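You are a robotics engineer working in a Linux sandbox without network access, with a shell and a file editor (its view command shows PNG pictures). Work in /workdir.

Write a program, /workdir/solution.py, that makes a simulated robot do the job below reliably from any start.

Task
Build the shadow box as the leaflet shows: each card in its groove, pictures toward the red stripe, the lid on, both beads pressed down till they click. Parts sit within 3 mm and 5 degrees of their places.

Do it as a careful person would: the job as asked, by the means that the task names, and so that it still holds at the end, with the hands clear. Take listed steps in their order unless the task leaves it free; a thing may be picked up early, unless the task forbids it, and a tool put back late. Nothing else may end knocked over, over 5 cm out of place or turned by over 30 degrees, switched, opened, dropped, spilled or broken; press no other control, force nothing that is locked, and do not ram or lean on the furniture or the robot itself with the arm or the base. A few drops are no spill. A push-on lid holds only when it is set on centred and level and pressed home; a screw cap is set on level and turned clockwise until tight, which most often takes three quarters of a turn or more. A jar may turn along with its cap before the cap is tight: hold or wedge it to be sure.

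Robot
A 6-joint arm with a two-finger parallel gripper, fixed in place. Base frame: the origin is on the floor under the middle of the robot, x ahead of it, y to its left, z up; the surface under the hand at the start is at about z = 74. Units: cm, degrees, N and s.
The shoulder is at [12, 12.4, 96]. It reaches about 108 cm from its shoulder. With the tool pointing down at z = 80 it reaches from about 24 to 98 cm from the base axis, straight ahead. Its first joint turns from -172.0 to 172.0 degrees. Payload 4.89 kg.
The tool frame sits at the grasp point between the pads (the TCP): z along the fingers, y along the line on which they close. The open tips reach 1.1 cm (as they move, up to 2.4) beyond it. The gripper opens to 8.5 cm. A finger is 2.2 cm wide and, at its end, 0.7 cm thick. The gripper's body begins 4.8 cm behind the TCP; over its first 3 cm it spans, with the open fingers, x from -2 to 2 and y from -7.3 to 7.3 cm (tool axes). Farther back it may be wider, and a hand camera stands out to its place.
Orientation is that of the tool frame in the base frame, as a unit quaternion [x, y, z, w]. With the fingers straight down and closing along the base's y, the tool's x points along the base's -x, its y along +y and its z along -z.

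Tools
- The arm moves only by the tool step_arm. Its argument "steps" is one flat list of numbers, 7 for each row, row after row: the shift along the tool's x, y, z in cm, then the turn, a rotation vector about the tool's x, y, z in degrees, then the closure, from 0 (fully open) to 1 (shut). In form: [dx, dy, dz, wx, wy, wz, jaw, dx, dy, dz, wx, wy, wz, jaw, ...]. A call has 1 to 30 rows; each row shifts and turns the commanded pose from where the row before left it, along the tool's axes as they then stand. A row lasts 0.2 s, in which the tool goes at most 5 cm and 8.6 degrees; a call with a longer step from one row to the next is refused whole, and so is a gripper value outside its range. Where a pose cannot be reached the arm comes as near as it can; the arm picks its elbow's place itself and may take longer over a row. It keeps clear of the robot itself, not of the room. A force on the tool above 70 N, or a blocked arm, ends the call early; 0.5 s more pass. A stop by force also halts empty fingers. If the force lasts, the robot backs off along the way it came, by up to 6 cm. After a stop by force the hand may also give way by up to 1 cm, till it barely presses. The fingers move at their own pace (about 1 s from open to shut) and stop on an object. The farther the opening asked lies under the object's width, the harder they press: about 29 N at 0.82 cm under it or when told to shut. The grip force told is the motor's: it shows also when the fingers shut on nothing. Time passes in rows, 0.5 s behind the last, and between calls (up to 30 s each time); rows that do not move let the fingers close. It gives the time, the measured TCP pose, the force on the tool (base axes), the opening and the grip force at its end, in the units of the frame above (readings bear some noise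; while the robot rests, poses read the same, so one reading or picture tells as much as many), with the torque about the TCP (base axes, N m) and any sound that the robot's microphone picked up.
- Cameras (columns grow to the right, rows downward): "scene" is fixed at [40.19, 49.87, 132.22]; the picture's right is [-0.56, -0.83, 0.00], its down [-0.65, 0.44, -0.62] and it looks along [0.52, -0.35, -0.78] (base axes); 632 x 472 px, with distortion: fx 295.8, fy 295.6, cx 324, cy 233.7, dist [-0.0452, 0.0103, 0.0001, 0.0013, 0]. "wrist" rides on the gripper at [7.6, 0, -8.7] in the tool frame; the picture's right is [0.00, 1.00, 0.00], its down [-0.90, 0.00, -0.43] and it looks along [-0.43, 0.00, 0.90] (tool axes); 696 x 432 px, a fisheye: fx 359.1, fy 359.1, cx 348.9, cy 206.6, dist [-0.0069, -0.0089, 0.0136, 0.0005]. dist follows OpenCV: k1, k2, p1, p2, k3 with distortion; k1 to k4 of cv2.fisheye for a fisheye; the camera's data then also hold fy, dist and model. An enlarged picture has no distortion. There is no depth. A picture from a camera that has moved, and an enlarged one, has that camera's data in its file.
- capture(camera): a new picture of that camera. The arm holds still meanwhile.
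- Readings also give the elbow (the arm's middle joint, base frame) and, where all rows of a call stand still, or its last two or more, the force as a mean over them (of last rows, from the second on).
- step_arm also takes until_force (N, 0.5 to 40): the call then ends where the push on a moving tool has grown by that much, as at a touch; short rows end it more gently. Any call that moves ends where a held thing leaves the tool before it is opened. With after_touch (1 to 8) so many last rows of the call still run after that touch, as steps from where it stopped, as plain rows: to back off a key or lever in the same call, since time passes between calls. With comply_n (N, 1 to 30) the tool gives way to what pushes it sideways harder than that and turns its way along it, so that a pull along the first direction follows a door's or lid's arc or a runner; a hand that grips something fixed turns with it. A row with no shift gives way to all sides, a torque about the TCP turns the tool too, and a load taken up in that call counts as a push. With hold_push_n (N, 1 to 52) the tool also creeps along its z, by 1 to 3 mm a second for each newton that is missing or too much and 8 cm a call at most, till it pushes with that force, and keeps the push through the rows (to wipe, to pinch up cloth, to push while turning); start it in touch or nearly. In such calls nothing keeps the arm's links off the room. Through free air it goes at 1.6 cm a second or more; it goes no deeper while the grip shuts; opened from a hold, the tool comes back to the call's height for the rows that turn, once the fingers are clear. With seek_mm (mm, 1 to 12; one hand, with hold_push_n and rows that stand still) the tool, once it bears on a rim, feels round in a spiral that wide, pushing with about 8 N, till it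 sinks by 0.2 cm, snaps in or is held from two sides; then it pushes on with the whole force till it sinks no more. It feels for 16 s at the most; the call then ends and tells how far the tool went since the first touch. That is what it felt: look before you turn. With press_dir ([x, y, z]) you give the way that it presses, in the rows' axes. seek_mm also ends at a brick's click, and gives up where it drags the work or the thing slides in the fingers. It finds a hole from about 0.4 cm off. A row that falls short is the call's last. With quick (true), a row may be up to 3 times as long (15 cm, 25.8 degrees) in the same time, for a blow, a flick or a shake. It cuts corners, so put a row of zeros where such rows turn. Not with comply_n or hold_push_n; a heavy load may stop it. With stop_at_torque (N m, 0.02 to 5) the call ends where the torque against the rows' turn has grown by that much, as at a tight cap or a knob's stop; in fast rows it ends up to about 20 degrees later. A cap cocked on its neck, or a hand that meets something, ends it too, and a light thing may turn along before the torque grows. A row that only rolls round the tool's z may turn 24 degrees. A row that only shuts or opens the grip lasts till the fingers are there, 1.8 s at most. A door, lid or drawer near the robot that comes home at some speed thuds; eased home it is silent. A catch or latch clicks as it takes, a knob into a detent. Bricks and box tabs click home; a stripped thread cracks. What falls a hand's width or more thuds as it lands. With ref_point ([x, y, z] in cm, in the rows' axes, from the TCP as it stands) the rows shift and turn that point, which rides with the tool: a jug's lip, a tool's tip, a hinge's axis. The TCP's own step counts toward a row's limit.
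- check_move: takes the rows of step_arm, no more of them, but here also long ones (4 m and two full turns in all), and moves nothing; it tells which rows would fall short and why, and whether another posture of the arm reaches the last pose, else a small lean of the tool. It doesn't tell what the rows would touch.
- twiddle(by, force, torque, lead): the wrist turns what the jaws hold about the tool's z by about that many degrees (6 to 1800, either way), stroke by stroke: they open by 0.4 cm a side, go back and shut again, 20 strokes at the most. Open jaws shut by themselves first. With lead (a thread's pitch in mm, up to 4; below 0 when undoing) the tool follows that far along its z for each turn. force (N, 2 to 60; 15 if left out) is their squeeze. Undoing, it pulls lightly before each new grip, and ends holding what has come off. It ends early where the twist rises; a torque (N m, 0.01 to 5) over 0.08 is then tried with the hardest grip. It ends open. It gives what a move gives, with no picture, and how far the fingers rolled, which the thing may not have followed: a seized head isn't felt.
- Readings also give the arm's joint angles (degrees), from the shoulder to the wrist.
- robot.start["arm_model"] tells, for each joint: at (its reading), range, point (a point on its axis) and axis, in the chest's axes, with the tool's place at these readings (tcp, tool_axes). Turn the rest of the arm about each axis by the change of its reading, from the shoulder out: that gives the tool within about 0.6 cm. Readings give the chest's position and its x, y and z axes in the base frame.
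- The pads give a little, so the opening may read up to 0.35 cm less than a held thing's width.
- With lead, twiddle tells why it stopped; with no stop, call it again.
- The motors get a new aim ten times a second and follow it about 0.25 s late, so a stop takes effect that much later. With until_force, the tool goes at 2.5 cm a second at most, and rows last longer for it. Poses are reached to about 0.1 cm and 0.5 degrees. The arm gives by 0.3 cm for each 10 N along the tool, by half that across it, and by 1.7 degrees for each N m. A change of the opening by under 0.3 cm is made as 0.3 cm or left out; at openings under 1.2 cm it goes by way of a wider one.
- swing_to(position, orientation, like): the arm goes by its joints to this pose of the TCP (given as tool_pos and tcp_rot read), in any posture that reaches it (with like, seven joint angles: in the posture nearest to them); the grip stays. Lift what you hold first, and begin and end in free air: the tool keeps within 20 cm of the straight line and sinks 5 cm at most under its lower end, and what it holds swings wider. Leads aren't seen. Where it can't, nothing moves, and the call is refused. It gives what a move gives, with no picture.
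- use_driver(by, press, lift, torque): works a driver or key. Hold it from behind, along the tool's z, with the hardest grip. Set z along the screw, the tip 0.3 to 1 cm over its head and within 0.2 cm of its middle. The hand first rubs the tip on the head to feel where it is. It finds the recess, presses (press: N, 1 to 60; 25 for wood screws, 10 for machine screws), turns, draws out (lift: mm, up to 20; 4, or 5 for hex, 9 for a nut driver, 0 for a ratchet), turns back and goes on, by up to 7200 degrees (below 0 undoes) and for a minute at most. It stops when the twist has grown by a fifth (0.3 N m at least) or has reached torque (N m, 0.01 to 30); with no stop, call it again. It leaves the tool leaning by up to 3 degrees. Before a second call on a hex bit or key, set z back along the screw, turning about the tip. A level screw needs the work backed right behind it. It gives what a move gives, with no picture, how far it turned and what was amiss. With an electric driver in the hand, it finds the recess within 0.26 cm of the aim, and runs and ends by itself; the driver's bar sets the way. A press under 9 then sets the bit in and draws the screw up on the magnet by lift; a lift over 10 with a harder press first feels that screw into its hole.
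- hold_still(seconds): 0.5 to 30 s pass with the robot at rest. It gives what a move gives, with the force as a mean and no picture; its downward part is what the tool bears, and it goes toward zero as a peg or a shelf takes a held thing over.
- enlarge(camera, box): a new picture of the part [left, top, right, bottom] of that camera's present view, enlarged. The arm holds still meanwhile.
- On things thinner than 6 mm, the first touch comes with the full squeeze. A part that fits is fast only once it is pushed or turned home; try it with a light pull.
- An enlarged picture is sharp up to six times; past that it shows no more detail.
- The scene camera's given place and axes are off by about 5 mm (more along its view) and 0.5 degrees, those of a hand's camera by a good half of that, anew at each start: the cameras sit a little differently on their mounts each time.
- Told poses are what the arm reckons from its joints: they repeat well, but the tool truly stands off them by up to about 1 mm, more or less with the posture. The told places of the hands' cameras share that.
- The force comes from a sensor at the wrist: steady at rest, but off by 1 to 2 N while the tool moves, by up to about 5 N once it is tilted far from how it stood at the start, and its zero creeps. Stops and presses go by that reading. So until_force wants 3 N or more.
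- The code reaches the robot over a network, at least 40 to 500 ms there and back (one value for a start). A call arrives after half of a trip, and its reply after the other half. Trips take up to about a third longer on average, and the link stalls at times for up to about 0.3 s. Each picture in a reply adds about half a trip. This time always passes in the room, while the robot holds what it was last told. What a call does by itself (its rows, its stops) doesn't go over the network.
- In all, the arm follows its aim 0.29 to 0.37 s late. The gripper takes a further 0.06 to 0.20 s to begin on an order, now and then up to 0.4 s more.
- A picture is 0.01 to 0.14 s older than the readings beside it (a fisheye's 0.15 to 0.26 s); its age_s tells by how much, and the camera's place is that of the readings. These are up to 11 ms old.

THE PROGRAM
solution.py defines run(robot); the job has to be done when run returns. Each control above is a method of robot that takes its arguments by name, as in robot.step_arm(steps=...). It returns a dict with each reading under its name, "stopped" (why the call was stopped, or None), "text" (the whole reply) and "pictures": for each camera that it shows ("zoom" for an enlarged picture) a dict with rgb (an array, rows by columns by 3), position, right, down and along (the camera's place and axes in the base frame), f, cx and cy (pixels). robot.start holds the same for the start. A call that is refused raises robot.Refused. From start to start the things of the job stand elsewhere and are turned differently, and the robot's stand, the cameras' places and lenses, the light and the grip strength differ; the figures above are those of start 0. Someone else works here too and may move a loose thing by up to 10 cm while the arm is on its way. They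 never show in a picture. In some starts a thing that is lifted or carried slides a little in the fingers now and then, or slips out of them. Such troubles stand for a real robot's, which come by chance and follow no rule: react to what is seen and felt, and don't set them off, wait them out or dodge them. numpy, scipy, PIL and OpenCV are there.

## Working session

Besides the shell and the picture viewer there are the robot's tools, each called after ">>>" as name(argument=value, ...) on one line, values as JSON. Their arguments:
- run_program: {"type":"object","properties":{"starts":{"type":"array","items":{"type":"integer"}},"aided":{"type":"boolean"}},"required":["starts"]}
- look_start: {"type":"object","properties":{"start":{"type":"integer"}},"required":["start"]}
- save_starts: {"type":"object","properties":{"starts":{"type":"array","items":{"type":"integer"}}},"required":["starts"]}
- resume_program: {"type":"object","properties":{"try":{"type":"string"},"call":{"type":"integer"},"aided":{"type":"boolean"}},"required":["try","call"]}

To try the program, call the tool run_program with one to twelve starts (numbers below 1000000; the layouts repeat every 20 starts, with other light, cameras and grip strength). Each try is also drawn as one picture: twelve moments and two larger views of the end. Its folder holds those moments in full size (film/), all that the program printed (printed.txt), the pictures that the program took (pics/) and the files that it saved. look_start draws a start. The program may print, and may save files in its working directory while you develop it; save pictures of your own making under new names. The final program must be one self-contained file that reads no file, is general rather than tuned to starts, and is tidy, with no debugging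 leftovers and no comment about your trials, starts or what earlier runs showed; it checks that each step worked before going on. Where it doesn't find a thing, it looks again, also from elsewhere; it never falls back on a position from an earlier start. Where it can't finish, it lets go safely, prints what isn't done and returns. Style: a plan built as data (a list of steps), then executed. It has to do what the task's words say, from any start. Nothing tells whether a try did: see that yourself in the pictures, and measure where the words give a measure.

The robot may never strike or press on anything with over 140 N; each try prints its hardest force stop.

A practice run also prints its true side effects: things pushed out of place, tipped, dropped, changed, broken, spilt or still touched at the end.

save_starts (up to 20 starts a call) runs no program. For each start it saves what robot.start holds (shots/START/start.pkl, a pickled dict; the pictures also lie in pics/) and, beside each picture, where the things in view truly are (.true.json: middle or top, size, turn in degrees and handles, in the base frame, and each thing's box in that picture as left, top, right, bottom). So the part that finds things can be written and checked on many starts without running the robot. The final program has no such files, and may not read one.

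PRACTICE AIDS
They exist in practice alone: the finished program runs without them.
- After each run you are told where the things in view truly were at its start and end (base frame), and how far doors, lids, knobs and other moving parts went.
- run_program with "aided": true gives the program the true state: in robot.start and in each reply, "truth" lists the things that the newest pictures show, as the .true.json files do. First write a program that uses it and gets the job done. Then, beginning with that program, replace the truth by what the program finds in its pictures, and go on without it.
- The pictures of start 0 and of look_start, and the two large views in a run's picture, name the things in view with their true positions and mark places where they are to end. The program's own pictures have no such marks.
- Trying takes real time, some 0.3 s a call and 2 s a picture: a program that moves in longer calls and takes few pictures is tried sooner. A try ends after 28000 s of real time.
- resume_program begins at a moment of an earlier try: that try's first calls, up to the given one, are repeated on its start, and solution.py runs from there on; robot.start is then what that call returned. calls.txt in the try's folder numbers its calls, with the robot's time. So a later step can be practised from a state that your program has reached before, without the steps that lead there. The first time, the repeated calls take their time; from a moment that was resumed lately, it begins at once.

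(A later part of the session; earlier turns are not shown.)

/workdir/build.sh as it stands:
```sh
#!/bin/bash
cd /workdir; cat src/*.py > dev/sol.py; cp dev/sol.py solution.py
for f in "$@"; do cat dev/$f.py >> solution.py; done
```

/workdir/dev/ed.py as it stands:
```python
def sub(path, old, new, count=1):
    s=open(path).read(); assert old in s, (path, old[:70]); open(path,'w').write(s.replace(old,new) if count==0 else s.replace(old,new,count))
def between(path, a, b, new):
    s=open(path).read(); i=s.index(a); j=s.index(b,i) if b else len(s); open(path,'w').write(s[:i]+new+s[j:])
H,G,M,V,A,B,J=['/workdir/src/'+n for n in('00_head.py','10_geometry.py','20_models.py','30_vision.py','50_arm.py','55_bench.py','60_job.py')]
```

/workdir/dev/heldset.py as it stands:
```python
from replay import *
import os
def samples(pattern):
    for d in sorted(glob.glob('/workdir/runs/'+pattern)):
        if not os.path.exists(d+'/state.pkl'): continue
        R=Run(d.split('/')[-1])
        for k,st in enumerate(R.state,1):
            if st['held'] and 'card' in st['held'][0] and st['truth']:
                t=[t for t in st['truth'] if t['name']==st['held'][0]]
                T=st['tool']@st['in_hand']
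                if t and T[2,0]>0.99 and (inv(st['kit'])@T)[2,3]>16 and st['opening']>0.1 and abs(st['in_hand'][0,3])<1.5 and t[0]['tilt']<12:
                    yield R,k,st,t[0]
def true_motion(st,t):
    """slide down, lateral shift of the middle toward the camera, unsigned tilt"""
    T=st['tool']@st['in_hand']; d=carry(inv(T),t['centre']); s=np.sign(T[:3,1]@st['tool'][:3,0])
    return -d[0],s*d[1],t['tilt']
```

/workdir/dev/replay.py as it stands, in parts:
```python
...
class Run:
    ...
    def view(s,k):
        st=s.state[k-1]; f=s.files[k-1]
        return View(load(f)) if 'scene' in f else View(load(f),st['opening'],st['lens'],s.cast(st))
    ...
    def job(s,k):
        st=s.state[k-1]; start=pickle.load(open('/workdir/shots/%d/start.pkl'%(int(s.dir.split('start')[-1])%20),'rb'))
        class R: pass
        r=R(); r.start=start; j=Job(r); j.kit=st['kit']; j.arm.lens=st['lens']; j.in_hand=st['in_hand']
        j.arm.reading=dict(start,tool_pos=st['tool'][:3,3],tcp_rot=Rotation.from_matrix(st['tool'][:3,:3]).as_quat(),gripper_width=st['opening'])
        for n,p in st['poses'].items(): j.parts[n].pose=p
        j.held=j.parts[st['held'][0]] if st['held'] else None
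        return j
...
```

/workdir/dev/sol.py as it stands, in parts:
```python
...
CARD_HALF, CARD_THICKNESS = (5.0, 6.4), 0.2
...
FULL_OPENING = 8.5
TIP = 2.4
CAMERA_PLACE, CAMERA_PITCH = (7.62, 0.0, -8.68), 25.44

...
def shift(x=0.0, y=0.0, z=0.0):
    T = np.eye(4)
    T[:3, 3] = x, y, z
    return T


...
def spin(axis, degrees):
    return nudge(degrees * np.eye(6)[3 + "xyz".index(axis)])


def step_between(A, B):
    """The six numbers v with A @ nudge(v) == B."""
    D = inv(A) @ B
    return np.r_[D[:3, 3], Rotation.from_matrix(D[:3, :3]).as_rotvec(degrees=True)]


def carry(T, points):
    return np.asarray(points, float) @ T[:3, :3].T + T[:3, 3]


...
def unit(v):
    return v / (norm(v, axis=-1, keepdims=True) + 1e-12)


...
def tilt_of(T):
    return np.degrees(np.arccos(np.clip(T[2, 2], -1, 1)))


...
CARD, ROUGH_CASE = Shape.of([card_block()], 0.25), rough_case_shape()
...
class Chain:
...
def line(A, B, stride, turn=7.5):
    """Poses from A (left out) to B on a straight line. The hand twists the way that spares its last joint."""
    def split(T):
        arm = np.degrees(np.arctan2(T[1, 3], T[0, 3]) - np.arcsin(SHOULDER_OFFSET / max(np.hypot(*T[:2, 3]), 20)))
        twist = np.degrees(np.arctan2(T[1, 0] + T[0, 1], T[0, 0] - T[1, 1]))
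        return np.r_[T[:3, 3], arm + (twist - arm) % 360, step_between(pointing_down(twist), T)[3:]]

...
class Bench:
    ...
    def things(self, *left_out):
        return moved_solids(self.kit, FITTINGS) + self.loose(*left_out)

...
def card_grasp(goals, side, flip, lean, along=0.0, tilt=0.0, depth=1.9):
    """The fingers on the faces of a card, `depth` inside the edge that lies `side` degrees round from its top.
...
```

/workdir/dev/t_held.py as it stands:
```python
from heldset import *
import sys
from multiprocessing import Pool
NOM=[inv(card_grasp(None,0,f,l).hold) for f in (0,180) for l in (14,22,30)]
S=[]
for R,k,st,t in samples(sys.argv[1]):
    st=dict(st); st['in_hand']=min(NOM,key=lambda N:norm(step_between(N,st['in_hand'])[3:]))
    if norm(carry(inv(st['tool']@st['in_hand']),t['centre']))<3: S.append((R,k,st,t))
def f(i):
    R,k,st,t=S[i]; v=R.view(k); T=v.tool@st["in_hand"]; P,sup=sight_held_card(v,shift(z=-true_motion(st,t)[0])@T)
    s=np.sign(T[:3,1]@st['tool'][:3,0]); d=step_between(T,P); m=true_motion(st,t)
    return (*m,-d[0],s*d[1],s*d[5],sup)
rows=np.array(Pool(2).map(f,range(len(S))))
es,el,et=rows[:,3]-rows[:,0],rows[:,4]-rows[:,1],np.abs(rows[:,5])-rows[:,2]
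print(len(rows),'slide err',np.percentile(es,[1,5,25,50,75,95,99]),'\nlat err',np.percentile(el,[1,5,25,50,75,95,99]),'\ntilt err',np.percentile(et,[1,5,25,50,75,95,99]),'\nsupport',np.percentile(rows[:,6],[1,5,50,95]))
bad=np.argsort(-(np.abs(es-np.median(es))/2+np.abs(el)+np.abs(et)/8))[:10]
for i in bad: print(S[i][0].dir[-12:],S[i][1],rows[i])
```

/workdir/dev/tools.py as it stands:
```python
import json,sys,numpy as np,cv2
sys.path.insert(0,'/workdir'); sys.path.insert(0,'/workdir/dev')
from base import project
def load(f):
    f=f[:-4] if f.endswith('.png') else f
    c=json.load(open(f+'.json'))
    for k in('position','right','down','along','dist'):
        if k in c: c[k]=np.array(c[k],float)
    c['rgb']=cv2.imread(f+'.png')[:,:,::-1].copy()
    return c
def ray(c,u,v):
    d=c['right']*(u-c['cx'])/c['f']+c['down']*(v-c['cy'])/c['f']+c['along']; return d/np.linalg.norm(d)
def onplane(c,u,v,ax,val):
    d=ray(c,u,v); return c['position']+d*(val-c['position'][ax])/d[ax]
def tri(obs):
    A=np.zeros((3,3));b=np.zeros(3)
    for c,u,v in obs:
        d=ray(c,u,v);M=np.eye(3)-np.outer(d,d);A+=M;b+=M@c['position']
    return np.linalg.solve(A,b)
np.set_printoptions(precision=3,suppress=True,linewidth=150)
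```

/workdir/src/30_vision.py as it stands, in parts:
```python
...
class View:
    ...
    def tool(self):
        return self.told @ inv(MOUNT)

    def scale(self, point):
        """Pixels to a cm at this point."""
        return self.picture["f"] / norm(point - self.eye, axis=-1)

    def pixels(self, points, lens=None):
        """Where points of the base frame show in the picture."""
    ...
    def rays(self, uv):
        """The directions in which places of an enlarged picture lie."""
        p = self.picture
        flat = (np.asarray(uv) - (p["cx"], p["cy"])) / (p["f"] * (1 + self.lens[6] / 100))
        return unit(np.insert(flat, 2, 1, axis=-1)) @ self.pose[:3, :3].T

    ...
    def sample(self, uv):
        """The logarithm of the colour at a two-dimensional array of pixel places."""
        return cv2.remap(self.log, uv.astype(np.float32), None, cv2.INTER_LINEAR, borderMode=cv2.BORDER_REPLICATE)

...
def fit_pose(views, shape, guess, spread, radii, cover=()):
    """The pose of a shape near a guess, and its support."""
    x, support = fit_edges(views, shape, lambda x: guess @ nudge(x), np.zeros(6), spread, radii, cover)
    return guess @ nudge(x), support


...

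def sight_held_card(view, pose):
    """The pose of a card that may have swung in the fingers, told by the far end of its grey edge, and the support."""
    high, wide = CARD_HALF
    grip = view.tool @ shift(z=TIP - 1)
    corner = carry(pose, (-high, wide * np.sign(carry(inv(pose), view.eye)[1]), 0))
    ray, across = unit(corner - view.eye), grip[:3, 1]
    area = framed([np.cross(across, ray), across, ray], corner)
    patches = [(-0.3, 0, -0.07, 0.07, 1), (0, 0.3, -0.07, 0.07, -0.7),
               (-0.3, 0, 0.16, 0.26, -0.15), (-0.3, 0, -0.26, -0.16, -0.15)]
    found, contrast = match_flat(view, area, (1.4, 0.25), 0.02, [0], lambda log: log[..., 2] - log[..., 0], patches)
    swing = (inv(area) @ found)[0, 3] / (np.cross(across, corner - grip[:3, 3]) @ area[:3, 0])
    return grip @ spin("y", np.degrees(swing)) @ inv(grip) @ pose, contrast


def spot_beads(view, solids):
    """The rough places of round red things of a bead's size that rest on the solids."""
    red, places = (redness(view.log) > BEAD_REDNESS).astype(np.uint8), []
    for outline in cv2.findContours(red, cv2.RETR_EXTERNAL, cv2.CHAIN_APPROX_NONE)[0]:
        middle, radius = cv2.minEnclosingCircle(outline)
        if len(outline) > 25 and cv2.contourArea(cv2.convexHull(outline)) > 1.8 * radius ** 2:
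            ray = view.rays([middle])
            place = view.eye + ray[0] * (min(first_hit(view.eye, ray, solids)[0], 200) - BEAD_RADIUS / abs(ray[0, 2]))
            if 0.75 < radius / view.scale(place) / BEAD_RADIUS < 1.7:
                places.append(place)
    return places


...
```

```bash
cd /workdir && cat dev/t_tmp.py
```

```text
from heldset import *
NOM=[inv(card_grasp(None,0,f,l).hold) for f in (0,180) for l in (14,22,30)]
ims=[];rng=np.random.default_rng(0);S=[]
for R,k,st,t in samples('01[5-8]_start*'):
    st=dict(st); st['in_hand']=min(NOM,key=lambda N:norm(step_between(N,st['in_hand'])[3:]))
    m=true_motion(st,t)
    if m[0]<3 and (m[0]>0.35 or rng.random()<0.13): S.append((m,R,k,st))
S.sort(key=lambda s:s[0][0])
for m,R,k,st in S[-46:]:
    v=R.view(k); a=np.radians(np.linspace(-27,-45,360)); y=np.radians(np.linspace(-1.7,1.7,38))
    dirs=np.stack(np.broadcast_arrays(np.sin(a)[:,None],0*y[None],np.cos(a)[:,None]),-1)*10
    P=np.array(CAMERA_PLACE)+dirs; P[...,1]=10*y[None]
    uv=v.pixels(carry(v.tool,P)); im=cv2.remap(v.picture['rgb'][:,:,::-1],uv.astype(np.float32),None,cv2.INTER_LINEAR)
    im=cv2.convertScaleAbs(im,alpha=2); top=np.zeros((42,38,3),np.uint8)
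    for i,s in enumerate((f'{m[0]:.1f}',f'{m[1]:.1f}',f'{m[2]:.0f}')): cv2.putText(top,s,(1,12+13*i),0,0.42,(255,255,255))
    ims.append(np.pad(np.vstack([top,im]),((0,0),(0,3),(0,0))))
cv2.imwrite('/tmp/a.png',np.hstack(ims))
```

```bash
cd /workdir/dev && cat > t_tmp.py <<'E'
from heldset import *
NOM=[inv(card_grasp(None,0,f,l).hold) for f in (0,180) for l in (14,22,30)]
ims=[];rng=np.random.default_rng(1);S=[]
want={('017_start12',22),('017_start12',28),('018_start2',72),('018_start2',79),('017_start13',19),('018_start10',46)}
for R,k,st,t in samples('01[5-8]_start*'):
    st=dict(st); st['in_hand']=min(NOM,key=lambda N:norm(step_between(N,st['in_hand'])[3:]))
    m=true_motion(st,t)
    if abs(m[0])<3 and ((R.dir.split('/')[-1],k) in want or m[2]>=2 or rng.random()<0.08): S.append((m,R,k,st))
S.sort(key=lambda s:s[0][2])
print(len(S))
for m,R,k,st in S[-34:]:
    v=R.view(k); A=np.linspace(8,-42,900); a=np.radians(A); y=np.radians(np.linspace(-2,2,50))
    dirs=np.stack(np.broadcast_arrays(np.sin(a)[:,None],0*y[None],np.cos(a)[:,None]),-1)*10
    P=np.array(CAMERA_PLACE)+dirs; P[...,1]=10*y[None]
    uv=v.pixels(carry(v.tool,P)); im=cv2.remap(v.picture['rgb'][:,:,::-1],uv.astype(np.float32),None,cv2.INTER_LINEAR)
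    im=cv2.convertScaleAbs(im,alpha=1.3); top=np.zeros((56,50,3),np.uint8)
    T=st['tool']@st['in_hand']; s=np.sign(T[:3,1]@st['tool'][:3,0])
    for pt in ((-5,6.4*s,0),(5,6.4*s,0)):
        q=carry(st['in_hand'],np.array(pt)-(m[0],0,0))-CAMERA_PLACE; ang=np.degrees(np.arctan2(q[0],q[2])); r=int((8-ang)/50*900)
        cv2.line(im,(0,r),(6,r),(0,255,0),1)
    for i,s in enumerate((f'{m[0]:.1f}',f'{m[1]:.1f}',f'{m[2]:.0f}',f'{R.dir[-2:]}:{k}')): cv2.putText(top,s,(1,12+13*i),0,0.4,(255,255,255))
    ims.append(np.pad(np.vstack([top,im]),((0,0),(0,3),(0,0))))
cv2.imwrite('/tmp/a.png',np.hstack(ims))
E
python t_tmp.py
```

```text
59
```

View /tmp/a.png

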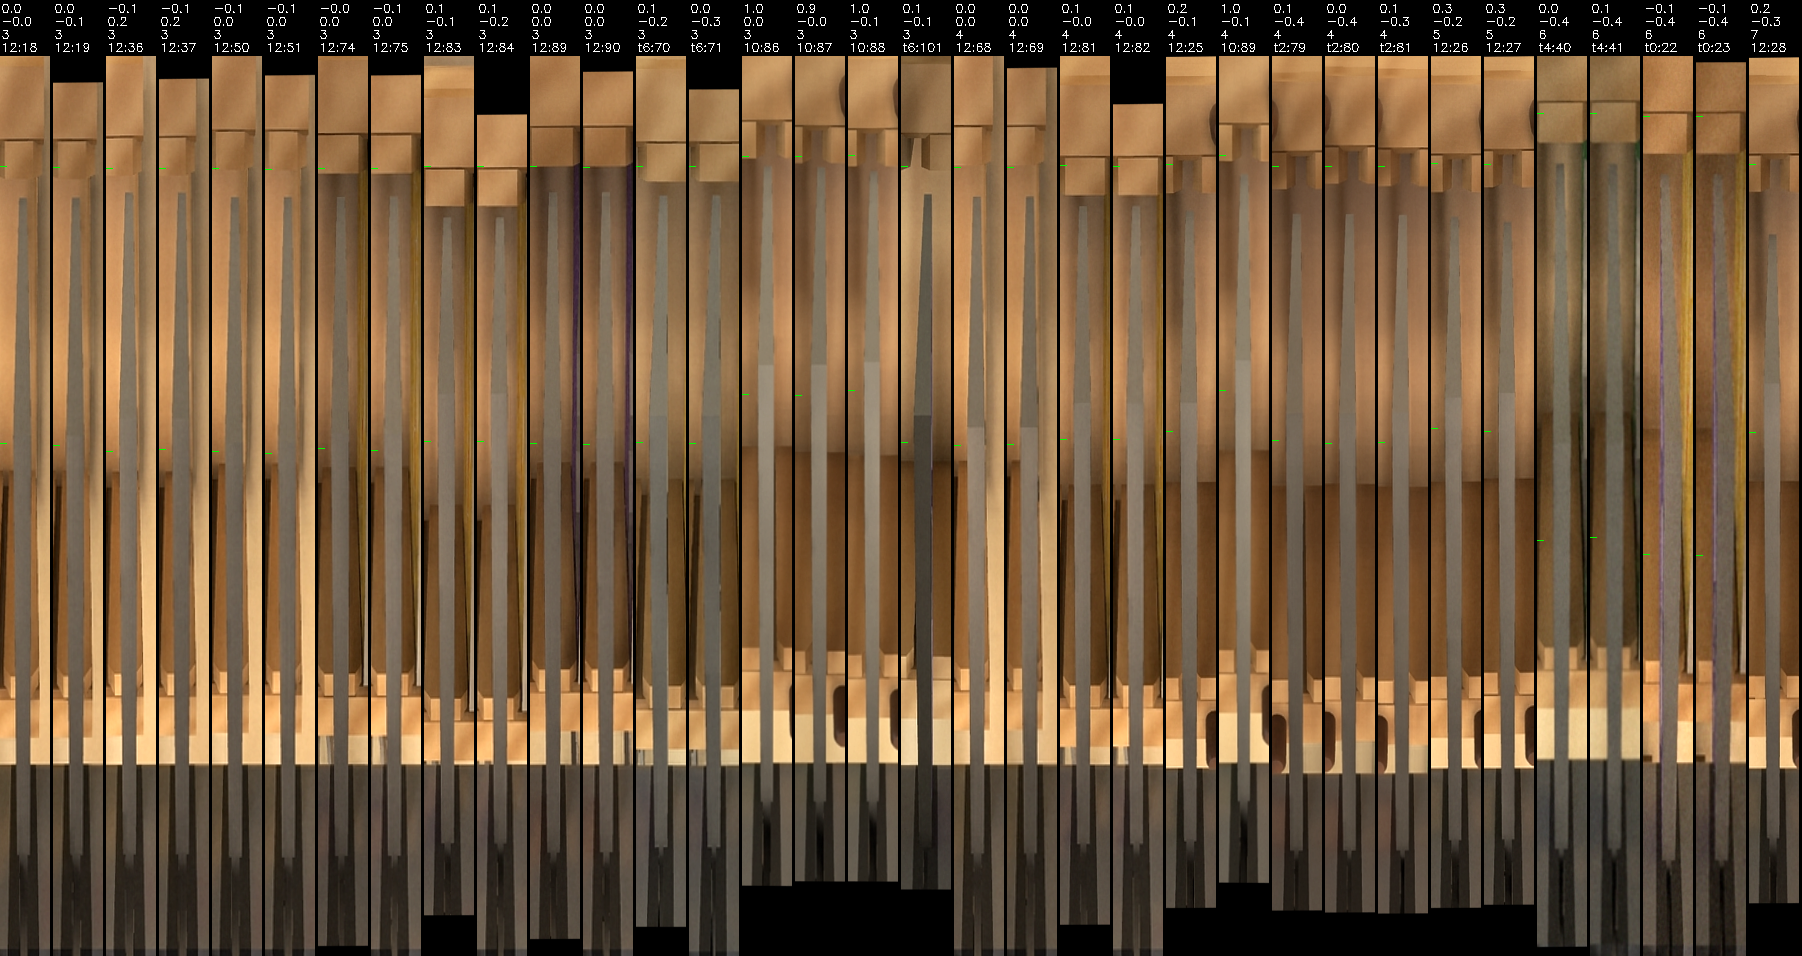

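```bash
cd /workdir && PYTHONPATH=dev:$PYTHONPATH python - <<'E'
from ed import *
between(V,'def sight_held_card','def spot_beads','''def edge_end(view, end, onward, reach):
    """Where the grey edge of the held card, seen edge on, ends within `reach` of a point; and how clearly it does."""
    ray, across = unit(end - view.eye), view.tool[:3, 1]
    steps = end + np.outer(np.linspace(-1.4, 1.2, 130) * reach, unit(onward - ray * (ray @ onward)))
    log = view.sample(view.pixels(steps + np.arange(-0.44, 0.45, 0.02)[:, None, None] * across))
    grey = np.mean(log[:, :20, 2] - log[:, :20, 0] if reach > 1 else log[:, :20, 1], axis=1)
    middle = 13 + np.argmax(np.correlate(grey, [-0.5] * 4 + [0] * 5 + [4 / 9] * 9 + [0] * 5 + [-0.5] * 4))
    strip = log[middle - 2:middle + 3].mean(0)
    change = strip - np.median(strip[:20], axis=0)
    unlike = np.minimum(norm(change - 0.6 * change.mean(1, keepdims=True), axis=1), 0.15)
    clear = np.median(unlike[-15:])
    last = np.argmax(np.cumsum(0.5 * clear - unlike))
    return steps[last], clear


def sight_held_card(view, pose):
    """The pose of a card that may have slid and swung in the fingers, told by both ends of its edge; the support."""
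    high, wide = CARD_HALF
    outward = pose[:3, 1] * np.sign(carry(inv(pose), view.eye)[1])
    pads = view.tool @ shift(PAD_HALF, 0, TIP - 0.7)
    entry, first = edge_end(view, pads[:3, 3], -pads[:3, 2], 0.9)
    eye, entry = carry(inv(pads), [view.eye, entry])
    entry = carry(pads, eye + (entry - eye) * eye[0] / (eye - entry)[0])
    pose = pose @ shift(carry(inv(pose), entry)[0] - high)
    grip, corner = view.tool @ shift(z=TIP - 1), carry(pose, (-high, 0, 0)) + wide * outward
    seen, second = edge_end(view, corner, outward, 1.5)
    sideways = unit(np.cross(grip[:3, 1], corner - view.eye))
    swing = (seen - corner) @ sideways / (np.cross(grip[:3, 1], corner - grip[:3, 3]) @ sideways)
    return grip @ spin("y", np.degrees(swing)) @ inv(grip) @ pose, min(first, second)


''')
sub(H,'TIP = 2.4\n','TIP, PAD_HALF = 2.4, 1.1\n')
E
./build.sh dbg; cd dev; sed -i 's/sight_held_card(v,shift(z=-true_motion(st,t)\[0\])@T)/sight_held_card(v,T)/' t_held.py; python t_held.py '01[5-8]_start*'
```

```text
220 slide err [1.75 1.96 2.32 2.63 3.16 3.8  4.19] 
lat err [-0.93 -0.71 -0.56 -0.48 -0.39 -0.23 -0.13] 
tilt err [0.86 1.44 2.44 3.15 3.73 5.38 8.19] 
support [0.15 0.15 0.15 0.15]
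/015_start13 32 [-0.16 -0.06  0.    2.15 -1.02  9.29  0.15]
/017_start13 28 [-0.03 -0.03  0.    2.82 -1.02  8.36  0.15]
/015_start13 21 [ 0.05 -0.03  0.    2.59 -0.97  8.23  0.15]
s/017_start0 25 [-0.    0.09  0.    4.23 -0.59  4.06  0.15]
/015_start13 20 [ 0.06 -0.08  0.    2.83 -0.98  8.03  0.15]
/015_start13 33 [-0.16 -0.05  0.    2.64 -0.93  7.87  0.15]
/017_start17 17 [-0.16  0.26  0.    4.26 -0.42  2.89  0.15]
/017_start17 16 [-0.11  0.28  0.    4.26 -0.42  2.89  0.15]
s/015_start1 25 [-0.15  0.04  0.    3.79 -0.62  4.53  0.15]
s/015_start1 24 [-0.18  0.03  0.    3.79 -0.6   4.38  0.15]
```

```bash
cd /workdir && PYTHONPATH=dev:$PYTHONPATH python - <<'E'
from ed import *
sub(V,"log[:, :20, 2] - log[:, :20, 0] if reach > 1 else log[:, :20, 1], axis=1)","log[:, :20, 2] - log[:, :20, 0], axis=1)")
sub(V,"shift(PAD_HALF, 0, TIP - 0.7)","shift(PAD_HALF, 0, TIP - 1.2)")
E
./build.sh dbg; cd dev; python t_held.py '01[5-8]_start*'
```

```text
220 slide err [-0.02  0.09  0.34  0.75  1.41  2.09  2.41] 
lat err [-0.94 -0.5  -0.31 -0.18 -0.1   0.04  0.14] 
tilt err [-0.86 -0.49  0.66  1.36  2.23  5.86  9.04] 
support [0.15 0.15 0.15 0.15]
/015_start13 33 [-0.16 -0.05  0.    2.27 -1.07  9.52  0.15]
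/015_start13 32 [-0.16 -0.06  0.    2.2  -1.01  9.07  0.15]
/017_start13 28 [-0.03 -0.03  0.    1.93 -1.01  9.52  0.15]
/015_start13 20 [ 0.06 -0.08  0.    2.21 -0.99  8.9   0.15]
/015_start13 21 [ 0.05 -0.03  0.    2.26 -0.93  8.35  0.15]
/017_start13 19 [-0.04 -0.08  1.    1.9  -0.99  9.38  0.15]
/015_start13 16 [-0.17  0.09  0.    1.61 -0.53  5.3   0.15]
/017_start13 16 [-0.15  0.06  1.    2.41 -0.38  3.33  0.15]
/015_start13 37 [ 0.05 -0.01  0.    2.38 -0.36  3.17  0.15]
/015_start13 17 [-0.2   0.1   0.    1.31 -0.43  4.53  0.15]
```

```bash
cd /workdir/dev && cat > t_tmp2.py <<'E'
from heldset import *
import sol
NOM=[inv(card_grasp(None,0,f,l).hold) for f in (0,180) for l in (14,22,30)]
ims=[];rng=np.random.default_rng(1);S=[]
import sys
want={tuple(a.split(':')) for a in sys.argv[1:]}
for R,k,st,t in samples('01[5-8]_start*'):
    st=dict(st); st['in_hand']=min(NOM,key=lambda N:norm(step_between(N,st['in_hand'])[3:]))
    m=true_motion(st,t)
    if abs(m[0])<3 and ((R.dir.split('/')[-1],str(k)) in want or rng.random()<0.05): S.append((m,R,k,st))
ee=sol.edge_end
def spy(view,end,onward,reach):
    r=ee(view,end,onward,reach)
    ray, across = unit(end - view.eye), view.tool[:3, 1]
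    steps = end + np.outer(np.linspace(-1.4, 1.2, 130) * reach, unit(onward - ray * (ray @ onward)))
    uv=view.pixels(steps + np.arange(-0.44, 0.45, 0.02)[:, None, None] * across)
    im=cv2.remap(view.picture['rgb'][:,:,::-1],uv.astype(np.float32),None,cv2.INTER_LINEAR).transpose(1,0,2)
    im=cv2.resize(cv2.convertScaleAbs(im,alpha=1.4),None,fx=2,fy=2); i=np.argmin(norm(steps-r[0],axis=1))*2
    cv2.line(im,(0,i),(20,i),(0,255,0),1); col.append(im); return r
sol.edge_end=spy
for m,R,k,st in S[:20]:
    v=R.view(k); col=[]; sol.sight_held_card(v,v.tool@st['in_hand']); top=np.zeros((56,90,3),np.uint8)
    for i,s in enumerate((f'{m[0]:.1f}',f'{m[1]:.1f}',f'{m[2]:.0f}',f'{R.dir[-2:]}:{k}')): cv2.putText(top,s,(1,12+13*i),0,0.4,(255,255,255))
    ims.append(np.pad(np.vstack([top]+col),((0,0),(0,3),(0,0))))
cv2.imwrite('/tmp/a.png',np.hstack(ims))
E
python t_tmp2.py 015_start13:33 017_start13:28 017_start13:19 015_start13:16 015_start13:37
```

```text
(no output)
```

View /tmp/a.png

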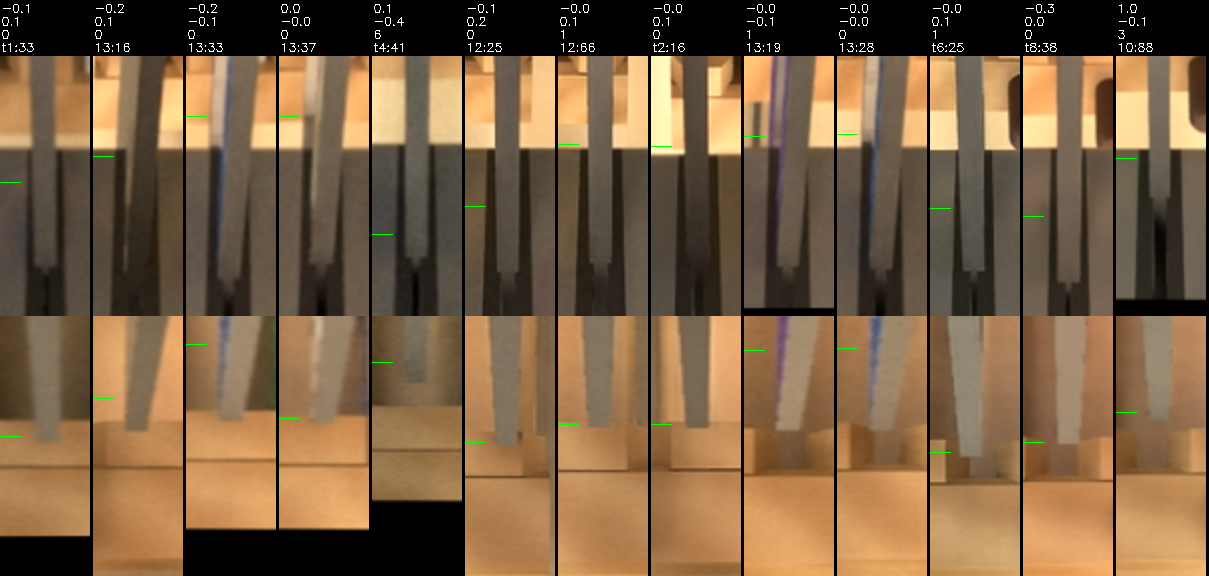

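```bash
cd /workdir && PYTHONPATH=dev:$PYTHONPATH python - <<'E'
from ed import *
between(V,'def edge_end','def spot_beads','''def edge_end(view, end, onward, reach, sharp):
    """The ray to where the edge of a card seen edge on ends: the first sharp step along it, within reach of `end`."""
    uv, ahead = view.pixels([end, end + 0.01 * onward])
    along = unit(ahead - uv) * view.scale(end)
    middle = uv + np.outer(np.linspace(-reach, reach, 140), along)
    strip = view.sample(middle + np.linspace(-0.05, 0.05, 5)[:, None, None] * along[::-1] * (-1, 1)).mean(0)
    strip = cv2.blur(strip, (1, 5))
    step = norm(strip[8:] - strip[:-8], axis=1)
    first = np.argmax(step >= min(sharp, 0.8 * step.max()))
    return view.rays(middle[4 + first + step[first:first + 8].argmax()])


def sight_held_card(view, pose):
    """The pose of a card that may have slid and swung in the fingers, told by the two ends of its edge."""
    high, wide = CARD_HALF
    tool, outward = view.tool, pose[:3, 1] * np.sign(carry(inv(pose), view.eye)[1])
    ray = edge_end(view, carry(tool, (PAD_HALF, 0, TIP - 1.5)), -outward, 0.9, 1)
    entry = view.eye + ray * (PAD_HALF - carry(inv(tool), view.eye)[0]) / (ray @ tool[:3, 0])
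    pose = pose @ shift(carry(inv(pose), entry)[0] - high)
    grip, corner = tool @ shift(z=TIP - 1), carry(pose, (-high, 0, 0)) + wide * outward
    normal = np.cross(edge_end(view, corner, -pose[:3, 0], 1.7, 0.12), tool[:3, 1])
    swing = (view.eye - corner) @ normal / (np.cross(tool[:3, 1], corner - grip[:3, 3]) @ normal)
    return grip @ spin("y", np.degrees(swing)) @ inv(grip) @ pose


''')
E
./build.sh dbg; cd dev; sed -i 's/P,sup=sight_held_card(v,T)/P=sight_held_card(v,T); sup=0/' t_held.py; python t_held.py '01[5-8]_start*'
```

```text
220 slide err [-0.38 -0.25 -0.13 -0.06  0.    0.13  0.7 ] 
lat err [-0.24 -0.18 -0.1  -0.02  0.05  0.13  0.22] 
tilt err [-2.04 -1.78 -0.37  0.21  0.52  1.61  2.86] 
support [0. 0. 0. 0.]
s/015_start1 25 [-0.15  0.04  0.    1.03 -0.15  1.73  0.  ]
s/018_start9 21 [-0.06  0.07  0.    1.05 -0.15  1.66  0.  ]
s/016_start6 74 [ 0.23 -0.71  1.    0.1  -0.34  4.68  0.  ]
s/016_start6 75 [ 0.23 -0.69  1.    0.08 -0.34  4.7   0.  ]
s/015_start1 16 [-0.27 -0.06  0.    0.36 -0.16  2.13  0.  ]
s/016_start0 22 [-0.11 -0.37  6.    0.   -0.63  8.8   0.  ]
s/015_start4 40 [ 0.04 -0.39  6.    0.1  -0.65  8.87  0.  ]
s/015_start1 17 [-0.29 -0.05  0.    0.29 -0.15  2.    0.  ]
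s/015_start1 24 [-0.18  0.03  0.    0.54 -0.09  1.16  0.  ]
s/016_start0 23 [-0.12 -0.36  6.    0.01 -0.6   8.43  0.  ]
```

```bash
cd /workdir/dev && cat > t_held.py <<'E'
from heldset import *
import sys
from multiprocessing import Pool
NOM=[inv(card_grasp(None,0,f,l).hold) for f in (0,180) for l in (14,22,30)]
S=[]
for R,k,st,t in samples(sys.argv[1]):
    st=dict(st); N=min(NOM,key=lambda N:norm(step_between(N,st['in_hand'])[3:]))
    if norm(step_between(N,st['in_hand'])[3:])>3: continue
    st['in_hand']=N
    if norm(carry(inv(st['tool']@st['in_hand']),t['centre']))<3: S.append((R,k,st,t))
def f(i):
    R,k,st,t=S[i]; v=R.view(k); T=v.tool@st["in_hand"]; P=sight_held_card(v,T)
    s=np.sign(T[:3,1]@st['tool'][:3,0]); d=step_between(T,P); m=true_motion(st,t)
    return (*m,-d[0],s*d[1],s*d[5],tilt_of(v.tool@spin('x',180)))
rows=np.array(Pool(2).map(f,range(len(S))))
es,el,et=rows[:,3]-rows[:,0],rows[:,4]-rows[:,1],np.abs(rows[:,5])-rows[:,2]
print(len(rows),'slide err',np.percentile(es,[1,5,25,50,75,95,99]),'\nlat err',np.percentile(el,[1,5,25,50,75,95,99]),'\ntilt err',np.percentile(et,[1,5,25,50,75,95,99]))
bad=np.argsort(-(np.abs(es-np.median(es))/2+np.abs(el)+np.abs(et)/8))[:16]
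for i in bad: print(S[i][0].dir[-12:],S[i][1],rows[i])
z=rows[:,2]==0; print('swing where tilt 0',np.percentile(rows[z,5],[1,5,25,50,75,95,99]))
import collections
for d in sorted({s[0].dir for s in S}):
    i=[j for j,s in enumerate(S) if s[0].dir==d]; print(d[-12:],' '.join(f'{rows[j,5]:.1f}/{rows[j,2]:.0f}' for j in i[:24]))
E
python t_held.py '01[5-8]_start*'
```

```text
220 slide err [-0.38 -0.25 -0.13 -0.06  0.    0.13  0.7 ] 
lat err [-0.24 -0.18 -0.1  -0.02  0.05  0.13  0.22] 
tilt err [-2.04 -1.78 -0.37  0.21  0.52  1.61  2.86]
s/015_start1 25 [-0.15  0.04  0.    1.03 -0.15  1.73 13.69]
s/018_start9 21 [-0.06  0.07  0.    1.05 -0.15  1.66 14.24]
s/016_start6 74 [ 0.23 -0.71  1.    0.1  -0.34  4.68 13.89]
s/016_start6 75 [ 0.23 -0.69  1.    0.08 -0.34  4.7  13.89]
s/015_start1 16 [-0.27 -0.06  0.    0.36 -0.16  2.13 22.04]
s/016_start0 22 [-0.11 -0.37  6.    0.   -0.63  8.8  19.35]
s/015_start4 40 [ 0.04 -0.39  6.    0.1  -0.65  8.87 19.58]
s/015_start1 17 [-0.29 -0.05  0.    0.29 -0.15  2.   22.04]
s/015_start1 24 [-0.18  0.03  0.    0.54 -0.09  1.16 13.69]
s/016_start0 23 [-0.12 -0.36  6.    0.01 -0.6   8.43 19.35]
s/015_start4 41 [ 0.07 -0.43  6.    0.15 -0.62  8.44 19.58]
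/016_start12 37 [-0.06  0.16  3.   -0.   -0.09  1.21 14.82]
/016_start12 36 [-0.08  0.16  3.   -0.12 -0.06  0.94 14.82]
/016_start12 68 [ 0.01  0.05  4.   -0.01 -0.12  1.65 15.94]
/018_start10 86 [ 0.95  0.01  3.    0.59 -0.12  1.44 14.55]
/016_start12 69 [ 0.03  0.04  4.   -0.01 -0.12  1.65 15.94]
swing where tilt 0 [-1.58 -0.94 -0.37 -0.07  0.23  1.1   1.93]
s/015_start1 2.1/0 2.0/0 -0.8/0 -0.7/0 1.2/0 1.7/0 -1.1/0 -1.3/0 -0.5/0 -0.7/0 0.1/1 -0.1/1 0.2/0 0.2/0
/015_start13 -0.5/0 -0.4/0 -0.2/0 -0.4/0 0.7/0 0.7/0 0.1/0 0.2/0 -0.4/0 -0.5/0 -0.2/0 -0.2/0
s/015_start4 -0.1/0 -0.1/0 -0.1/0 -0.1/0 0.2/0 0.2/0 -0.1/0 -0.2/0 -0.7/1 -1.1/1 0.2/0 -0.1/0 8.9/6 8.4/6 0.2/0 0.1/0
s/016_start0 0.1/0 -0.2/0 -0.4/0 -0.4/0 8.8/6 8.4/6
/016_start10 0.5/0 0.5/0 -0.2/0 -0.1/0
/016_start11 0.4/0 0.4/0 -0.4/1 -0.4/1 0.4/2 0.4/2 0.1/0 -0.1/0
/016_start12 0.2/0 0.2/0 1.8/3 1.7/3 -0.1/0 -0.2/0 0.5/1 0.4/1 -0.5/0 -0.4/0 0.9/3 1.2/3 0.1/0 0.5/0 1.7/3 1.4/3 0.8/0 0.9/0 0.4/1 0.5/1 1.6/4 1.6/4 0.2/1 0.2/1
/016_start14 -0.7/1 -0.2/1
s/016_start2 0.5/0 0.2/0
s/016_start3 -0.5/0 -0.1/0
s/016_start5 -0.5/0 -0.8/0 0.1/0 -0.1/0 -0.1/1 -0.1/1 -0.1/2 -0.1/2 0.7/1 0.7/1 0.4/0 0.4/0
s/016_start6 -0.9/0 -0.9/0 -1.1/1 -0.9/1 -0.1/0 -0.2/0 -0.1/2 -0.2/2 -0.7/0 -0.7/0 -0.8/2 -0.7/2 0.2/0 0.2/0 0.1/2 0.2/2 -1.0/0 -1.0/0 3.2/3 3.0/3 4.7/1 4.7/1 -0.5/1 -0.7/1
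s/016_start8 0.7/0 0.8/0 0.2/0 0.2/0 0.2/0 0.4/0 -0.1/0 0.1/0 0.8/1 0.8/1 1.1/0 1.1/0 -0.1/1 -0.1/1
s/016_start9 0.1/0 0.1/0
s/017_start0 0.6/0 0.8/1 -0.7/1 -0.5/0 -0.2/1 0.7/0
/017_start12 1.1/0 0.7/1 0.7/0 3.8/4 4.6/5 5.2/5 7.1/7
/017_start13 -0.5/1 -0.5/1 0.2/0 0.1/0 -0.7/0 0.8/0
/017_start17 -1.6/0 -1.6/0 0.6/0 0.1/0 -0.6/0 -0.4/0 0.1/0
s/017_start6 -0.9/0 -0.4/0 0.2/0 -1.4/1 -1.5/1 -1.5/0 -0.2/1 -0.4/0
s/017_start8 0.2/0 0.7/0 0.2/1 -0.2/0 -0.1/0 -0.1/0
/018_start10 0.2/1 -0.5/1 -0.8/0 1.4/2 1.1/2 1.4/3 1.6/3 2.3/3 2.4/4 -0.8/0 -0.8/0
s/018_start2 -0.4/0 0.2/0 1.5/1 4.0/4 4.0/4 3.9/4 0.5/0 -0.6/0 0.8/1 -0.4/0
s/018_start6 2.8/3 0.4/0
s/018_start9 1.7/0 0.4/1 0.8/0 0.2/0 -0.2/0
```

```bash
cd /workdir/dev && cat > t_tmp2.py <<'E'
from heldset import *
import sol
NOM=[inv(card_grasp(None,0,f,l).hold) for f in (0,180) for l in (14,22,30)]
ims=[];rng=np.random.default_rng(1);S=[]
import sys
want={tuple(a.split(':')) for a in sys.argv[1:]}
for R,k,st,t in samples('01[5-8]_start*'):
    st=dict(st); st['in_hand']=min(NOM,key=lambda N:norm(step_between(N,st['in_hand'])[3:]))
    m=true_motion(st,t)
    if abs(m[0])<3 and ((R.dir.split('/')[-1],str(k)) in want): S.append((m,R,k,st))
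ee=sol.edge_end
def spy(view,end,onward,reach,sharp):
    r=ee(view,end,onward,reach,sharp)
    uv, ahead = view.pixels([end, end + 0.01 * onward])
    along = unit(ahead - uv) * view.scale(end)
    middle = uv + np.outer(np.linspace(-reach, reach, 140), along)
    uv=middle + np.linspace(-0.4, 0.4, 45)[:, None, None] * along[::-1] * (-1, 1)
    im=cv2.remap(view.picture['rgb'][:,:,::-1],uv.astype(np.float32),None,cv2.INTER_LINEAR).transpose(1,0,2)
    im=cv2.resize(cv2.convertScaleAbs(im,alpha=1.5),None,fx=2,fy=2); i=np.argmin(norm(view.rays(middle)-r,axis=1))*2
    cv2.line(im,(0,i),(20,i),(0,255,0),1); col.append(im); return r
sol.edge_end=spy
for m,R,k,st in S[:20]:
    v=R.view(k); col=[]; sol.sight_held_card(v,v.tool@st['in_hand']); top=np.zeros((56,90,3),np.uint8)
    for i,s in enumerate((f'{m[0]:.1f}',f'{m[1]:.1f}',f'{m[2]:.0f}',f'{R.dir[-2:]}:{k}')): cv2.putText(top,s,(1,12+13*i),0,0.4,(255,255,255))
    ims.append(np.pad(np.vstack([top]+col),((0,0),(0,3),(0,0))))
cv2.imwrite('/tmp/a.png',np.hstack(ims))
E
python t_tmp2.py 015_start1:16 015_start1:24 015_start1:25 015_start1:28 018_start9:21 018_start10:86 017_start17:16 016_start6:74 016_start12:68 016_start12:37 017_start6:28 017_start6:25 016_start8:36
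```

```text
(no output)
```

View /tmp/a.png

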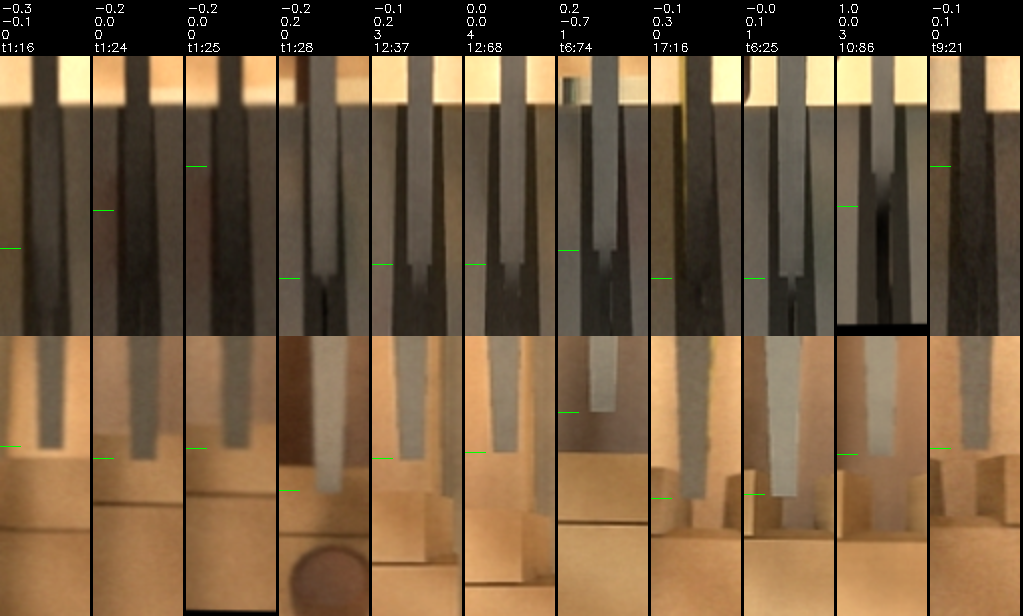

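```bash
cd /workdir && PYTHONPATH=dev:$PYTHONPATH python - <<'E'
from ed import *
between(V,'def edge_end','def spot_beads','''def edge_end(view, end, onward, reach, sharp):
    """The ray to where the edge of a card seen edge on ends: to the first sharp step within reach of `end`, or None."""
    uv, ahead = view.pixels([end, end + 0.01 * onward])
    along = unit(ahead - uv) * view.scale(end)
    middle = uv + np.outer(np.linspace(-reach, reach, 140), along)
    strip = view.sample(middle + np.linspace(-0.05, 0.05, 5)[:, None, None] * along[::-1] * (-1, 1)).mean(0)
    strip = cv2.blur(strip, (1, 5))
    step = norm(strip[8:] - strip[:-8], axis=1)
    first = np.argmax(step > sharp)
    return view.rays(middle[4 + first + step[first:first + 8].argmax()]) if step[first] > sharp else None


def sight_held_card(view, pose):
    """The pose of a card that may have slid and swung in the fingers, as far as the two ends of its edge tell it."""
    high, wide = CARD_HALF
    tool, outward = view.tool, pose[:3, 1] * np.sign(carry(inv(pose), view.eye)[1])
    ray = edge_end(view, carry(tool, (PAD_HALF, 0, TIP - 1.5)), -outward, 0.9, 0.27)
    if ray is not None:
        entry = view.eye + ray * (PAD_HALF - carry(inv(tool), view.eye)[0]) / (ray @ tool[:3, 0])
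        pose = pose @ shift(carry(inv(pose), entry)[0] - high)
    grip, corner = tool @ shift(z=TIP - 1), carry(pose, (-high, 0, 0)) + wide * outward
    ray = edge_end(view, corner, -pose[:3, 0], 1.7, 0.11)
    if ray is None:
        return pose
    normal = np.cross(ray, tool[:3, 1])
    swing = (view.eye - corner) @ normal / (np.cross(tool[:3, 1], corner - grip[:3, 3]) @ normal)
    return grip @ spin("y", np.degrees(swing)) @ inv(grip) @ pose


''')
E
./build.sh dbg; cd dev; sed -i 's/\[:16\]/[:7]/; /^for d in sorted/,$d' t_held.py; python t_held.py '01[5-8]_start*'
```

```text
220 slide err [-0.26 -0.18 -0.1  -0.04  0.01  0.13  0.2 ] 
lat err [-0.24 -0.19 -0.1  -0.02  0.04  0.13  0.22] 
tilt err [-1.93 -1.78 -0.35  0.22  0.5   1.44  3.52]
s/015_start4 40 [ 0.04 -0.39  6.    0.16 -0.73  9.88 19.58]
s/016_start6 74 [ 0.23 -0.71  1.    0.1  -0.34  4.68 13.89]
s/016_start6 75 [ 0.23 -0.69  1.    0.08 -0.34  4.7  13.89]
s/016_start0 22 [-0.11 -0.37  6.    0.   -0.63  8.8  19.35]
s/016_start0 23 [-0.12 -0.36  6.    0.01 -0.6   8.43 19.35]
s/015_start4 41 [ 0.07 -0.43  6.    0.16 -0.62  8.41 19.58]
/016_start12 36 [-0.08  0.16  3.   -0.02 -0.08  1.07 14.82]
swing where tilt 0 [-1.44 -0.94 -0.37  0.07  0.35  0.96  1.32]
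```

```bash
cd /workdir/dev && cat > t_tmp3.py <<'E'
from replay import *
import os
for d in sorted(glob.glob('/workdir/runs/01[67]_start*')):
    R=Run(d.split('/')[-1]); out=[]
    for k,st in enumerate(R.state,1):
        if k<15 or st['held'] or not st['truth']: continue
        for n,p in st['poses'].items():
            if 'card' in n and p is not None and norm(p[:3,3]-st['tool'][:3,3])<10 and abs((inv(st['kit'])@p)[1,3])>12 and p[2,0]>0.99:
                t=[t for t in st['truth'] if t['name']==n]
                if not t or t[0]['tilt']>3: continue
                v=R.view(k); j=R.job(k); c=j.parts[n]
                q,s=fit_pose([v],CARD,p,[0.1,0.15,0.2,0.7,0.7,0.3],(16,10,6,3,2),j.things(c))
                K=st['kit'][:3,:3].T
                out.append(f"{n[0]}:{(K@(p[:3,3]-t[0]['centre']))[1]:+.2f}>{(K@(q[:3,3]-t[0]['centre']))[1]:+.2f}")
    print(d[-11:],' '.join(out[:9]))
E
python t_tmp3.py
```

```text
/016_start0 y:+0.01>-0.05 p:-0.02>-0.04
016_start10 y:-0.20>-0.19 p:-0.20>-0.15 r:-0.21>-0.15
016_start11 y:-0.02>-0.01 p:-0.00>-0.01 r:-0.04>+0.00 g:-0.00>+0.00
016_start12 y:-0.03>+0.01 y:-0.07>-0.08 y:-0.12>-0.20 y:-0.07>-0.11 y:-0.09>-0.10 y:-0.05>-0.02 y:-0.11>-0.15 p:-0.04>-0.10 p:-0.09>-0.11
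016_start14 y:+0.08>+0.02 p:+0.09>+0.02
/016_start2 y:+0.16>+0.11 p:+0.14>+0.10
/016_start3 y:+0.09>+0.03 p:+0.09>+0.14
/016_start5 y:+0.05>+0.08 p:+0.05>+0.07 r:+0.03>+0.04 r:+0.01>+0.06 g:+0.02>-0.00 b:-0.02>-0.00
/016_start6 y:-0.02>-0.01 y:-7.43>-7.43 r:-0.03>-0.03 y:-0.07>-0.06 y:-0.02>-0.00 y:+0.01>-0.00 y:-0.05>-0.05 y:+0.01>+0.03 p:+0.05>-0.01
/016_start7 y:-0.04>-0.08
/016_start8 y:+0.08>+0.18 y:+0.04>+0.10 y:-0.00>+0.05 p:+0.12>+0.15 r:+0.04>+0.01 g:+0.09>+0.06
/016_start9 y:+0.27>+0.17 p:+0.24>+0.25
/017_start0 y:+0.05>+0.02 p:+0.07>+0.02 r:+0.00>-0.01 g:+0.04>-0.03 b:-0.01>+0.01 c:+0.02>-0.02
017_start12 y:-0.03>-0.02 p:-0.03>-0.04 r:-0.05>-0.07 g:-0.04>-0.04
017_start13 y:+0.23>+0.16 p:+0.17>+0.09 r:+0.14>+0.10 g:+0.12>+0.01 b:+0.07>+0.05 c:+0.04>+0.06
017_start17 y:+0.09>+0.16 p:+0.09>+0.11 r:+0.05>+0.03 g:+0.09>+0.03 b:+0.02>+0.04 c:+0.07>+0.05
/017_start6 y:+0.02>+0.03 p:+0.06>+0.03 r:+0.01>+0.00 g:+0.04>+0.02 b:-0.02>-0.02 c:+0.02>+0.02
/017_start8 y:+0.03>+0.08 p:+0.06>+0.06 r:+0.02>-0.01 g:+0.08>+0.04 b:-0.00>+0.02 c:+0.07>+0.04
```

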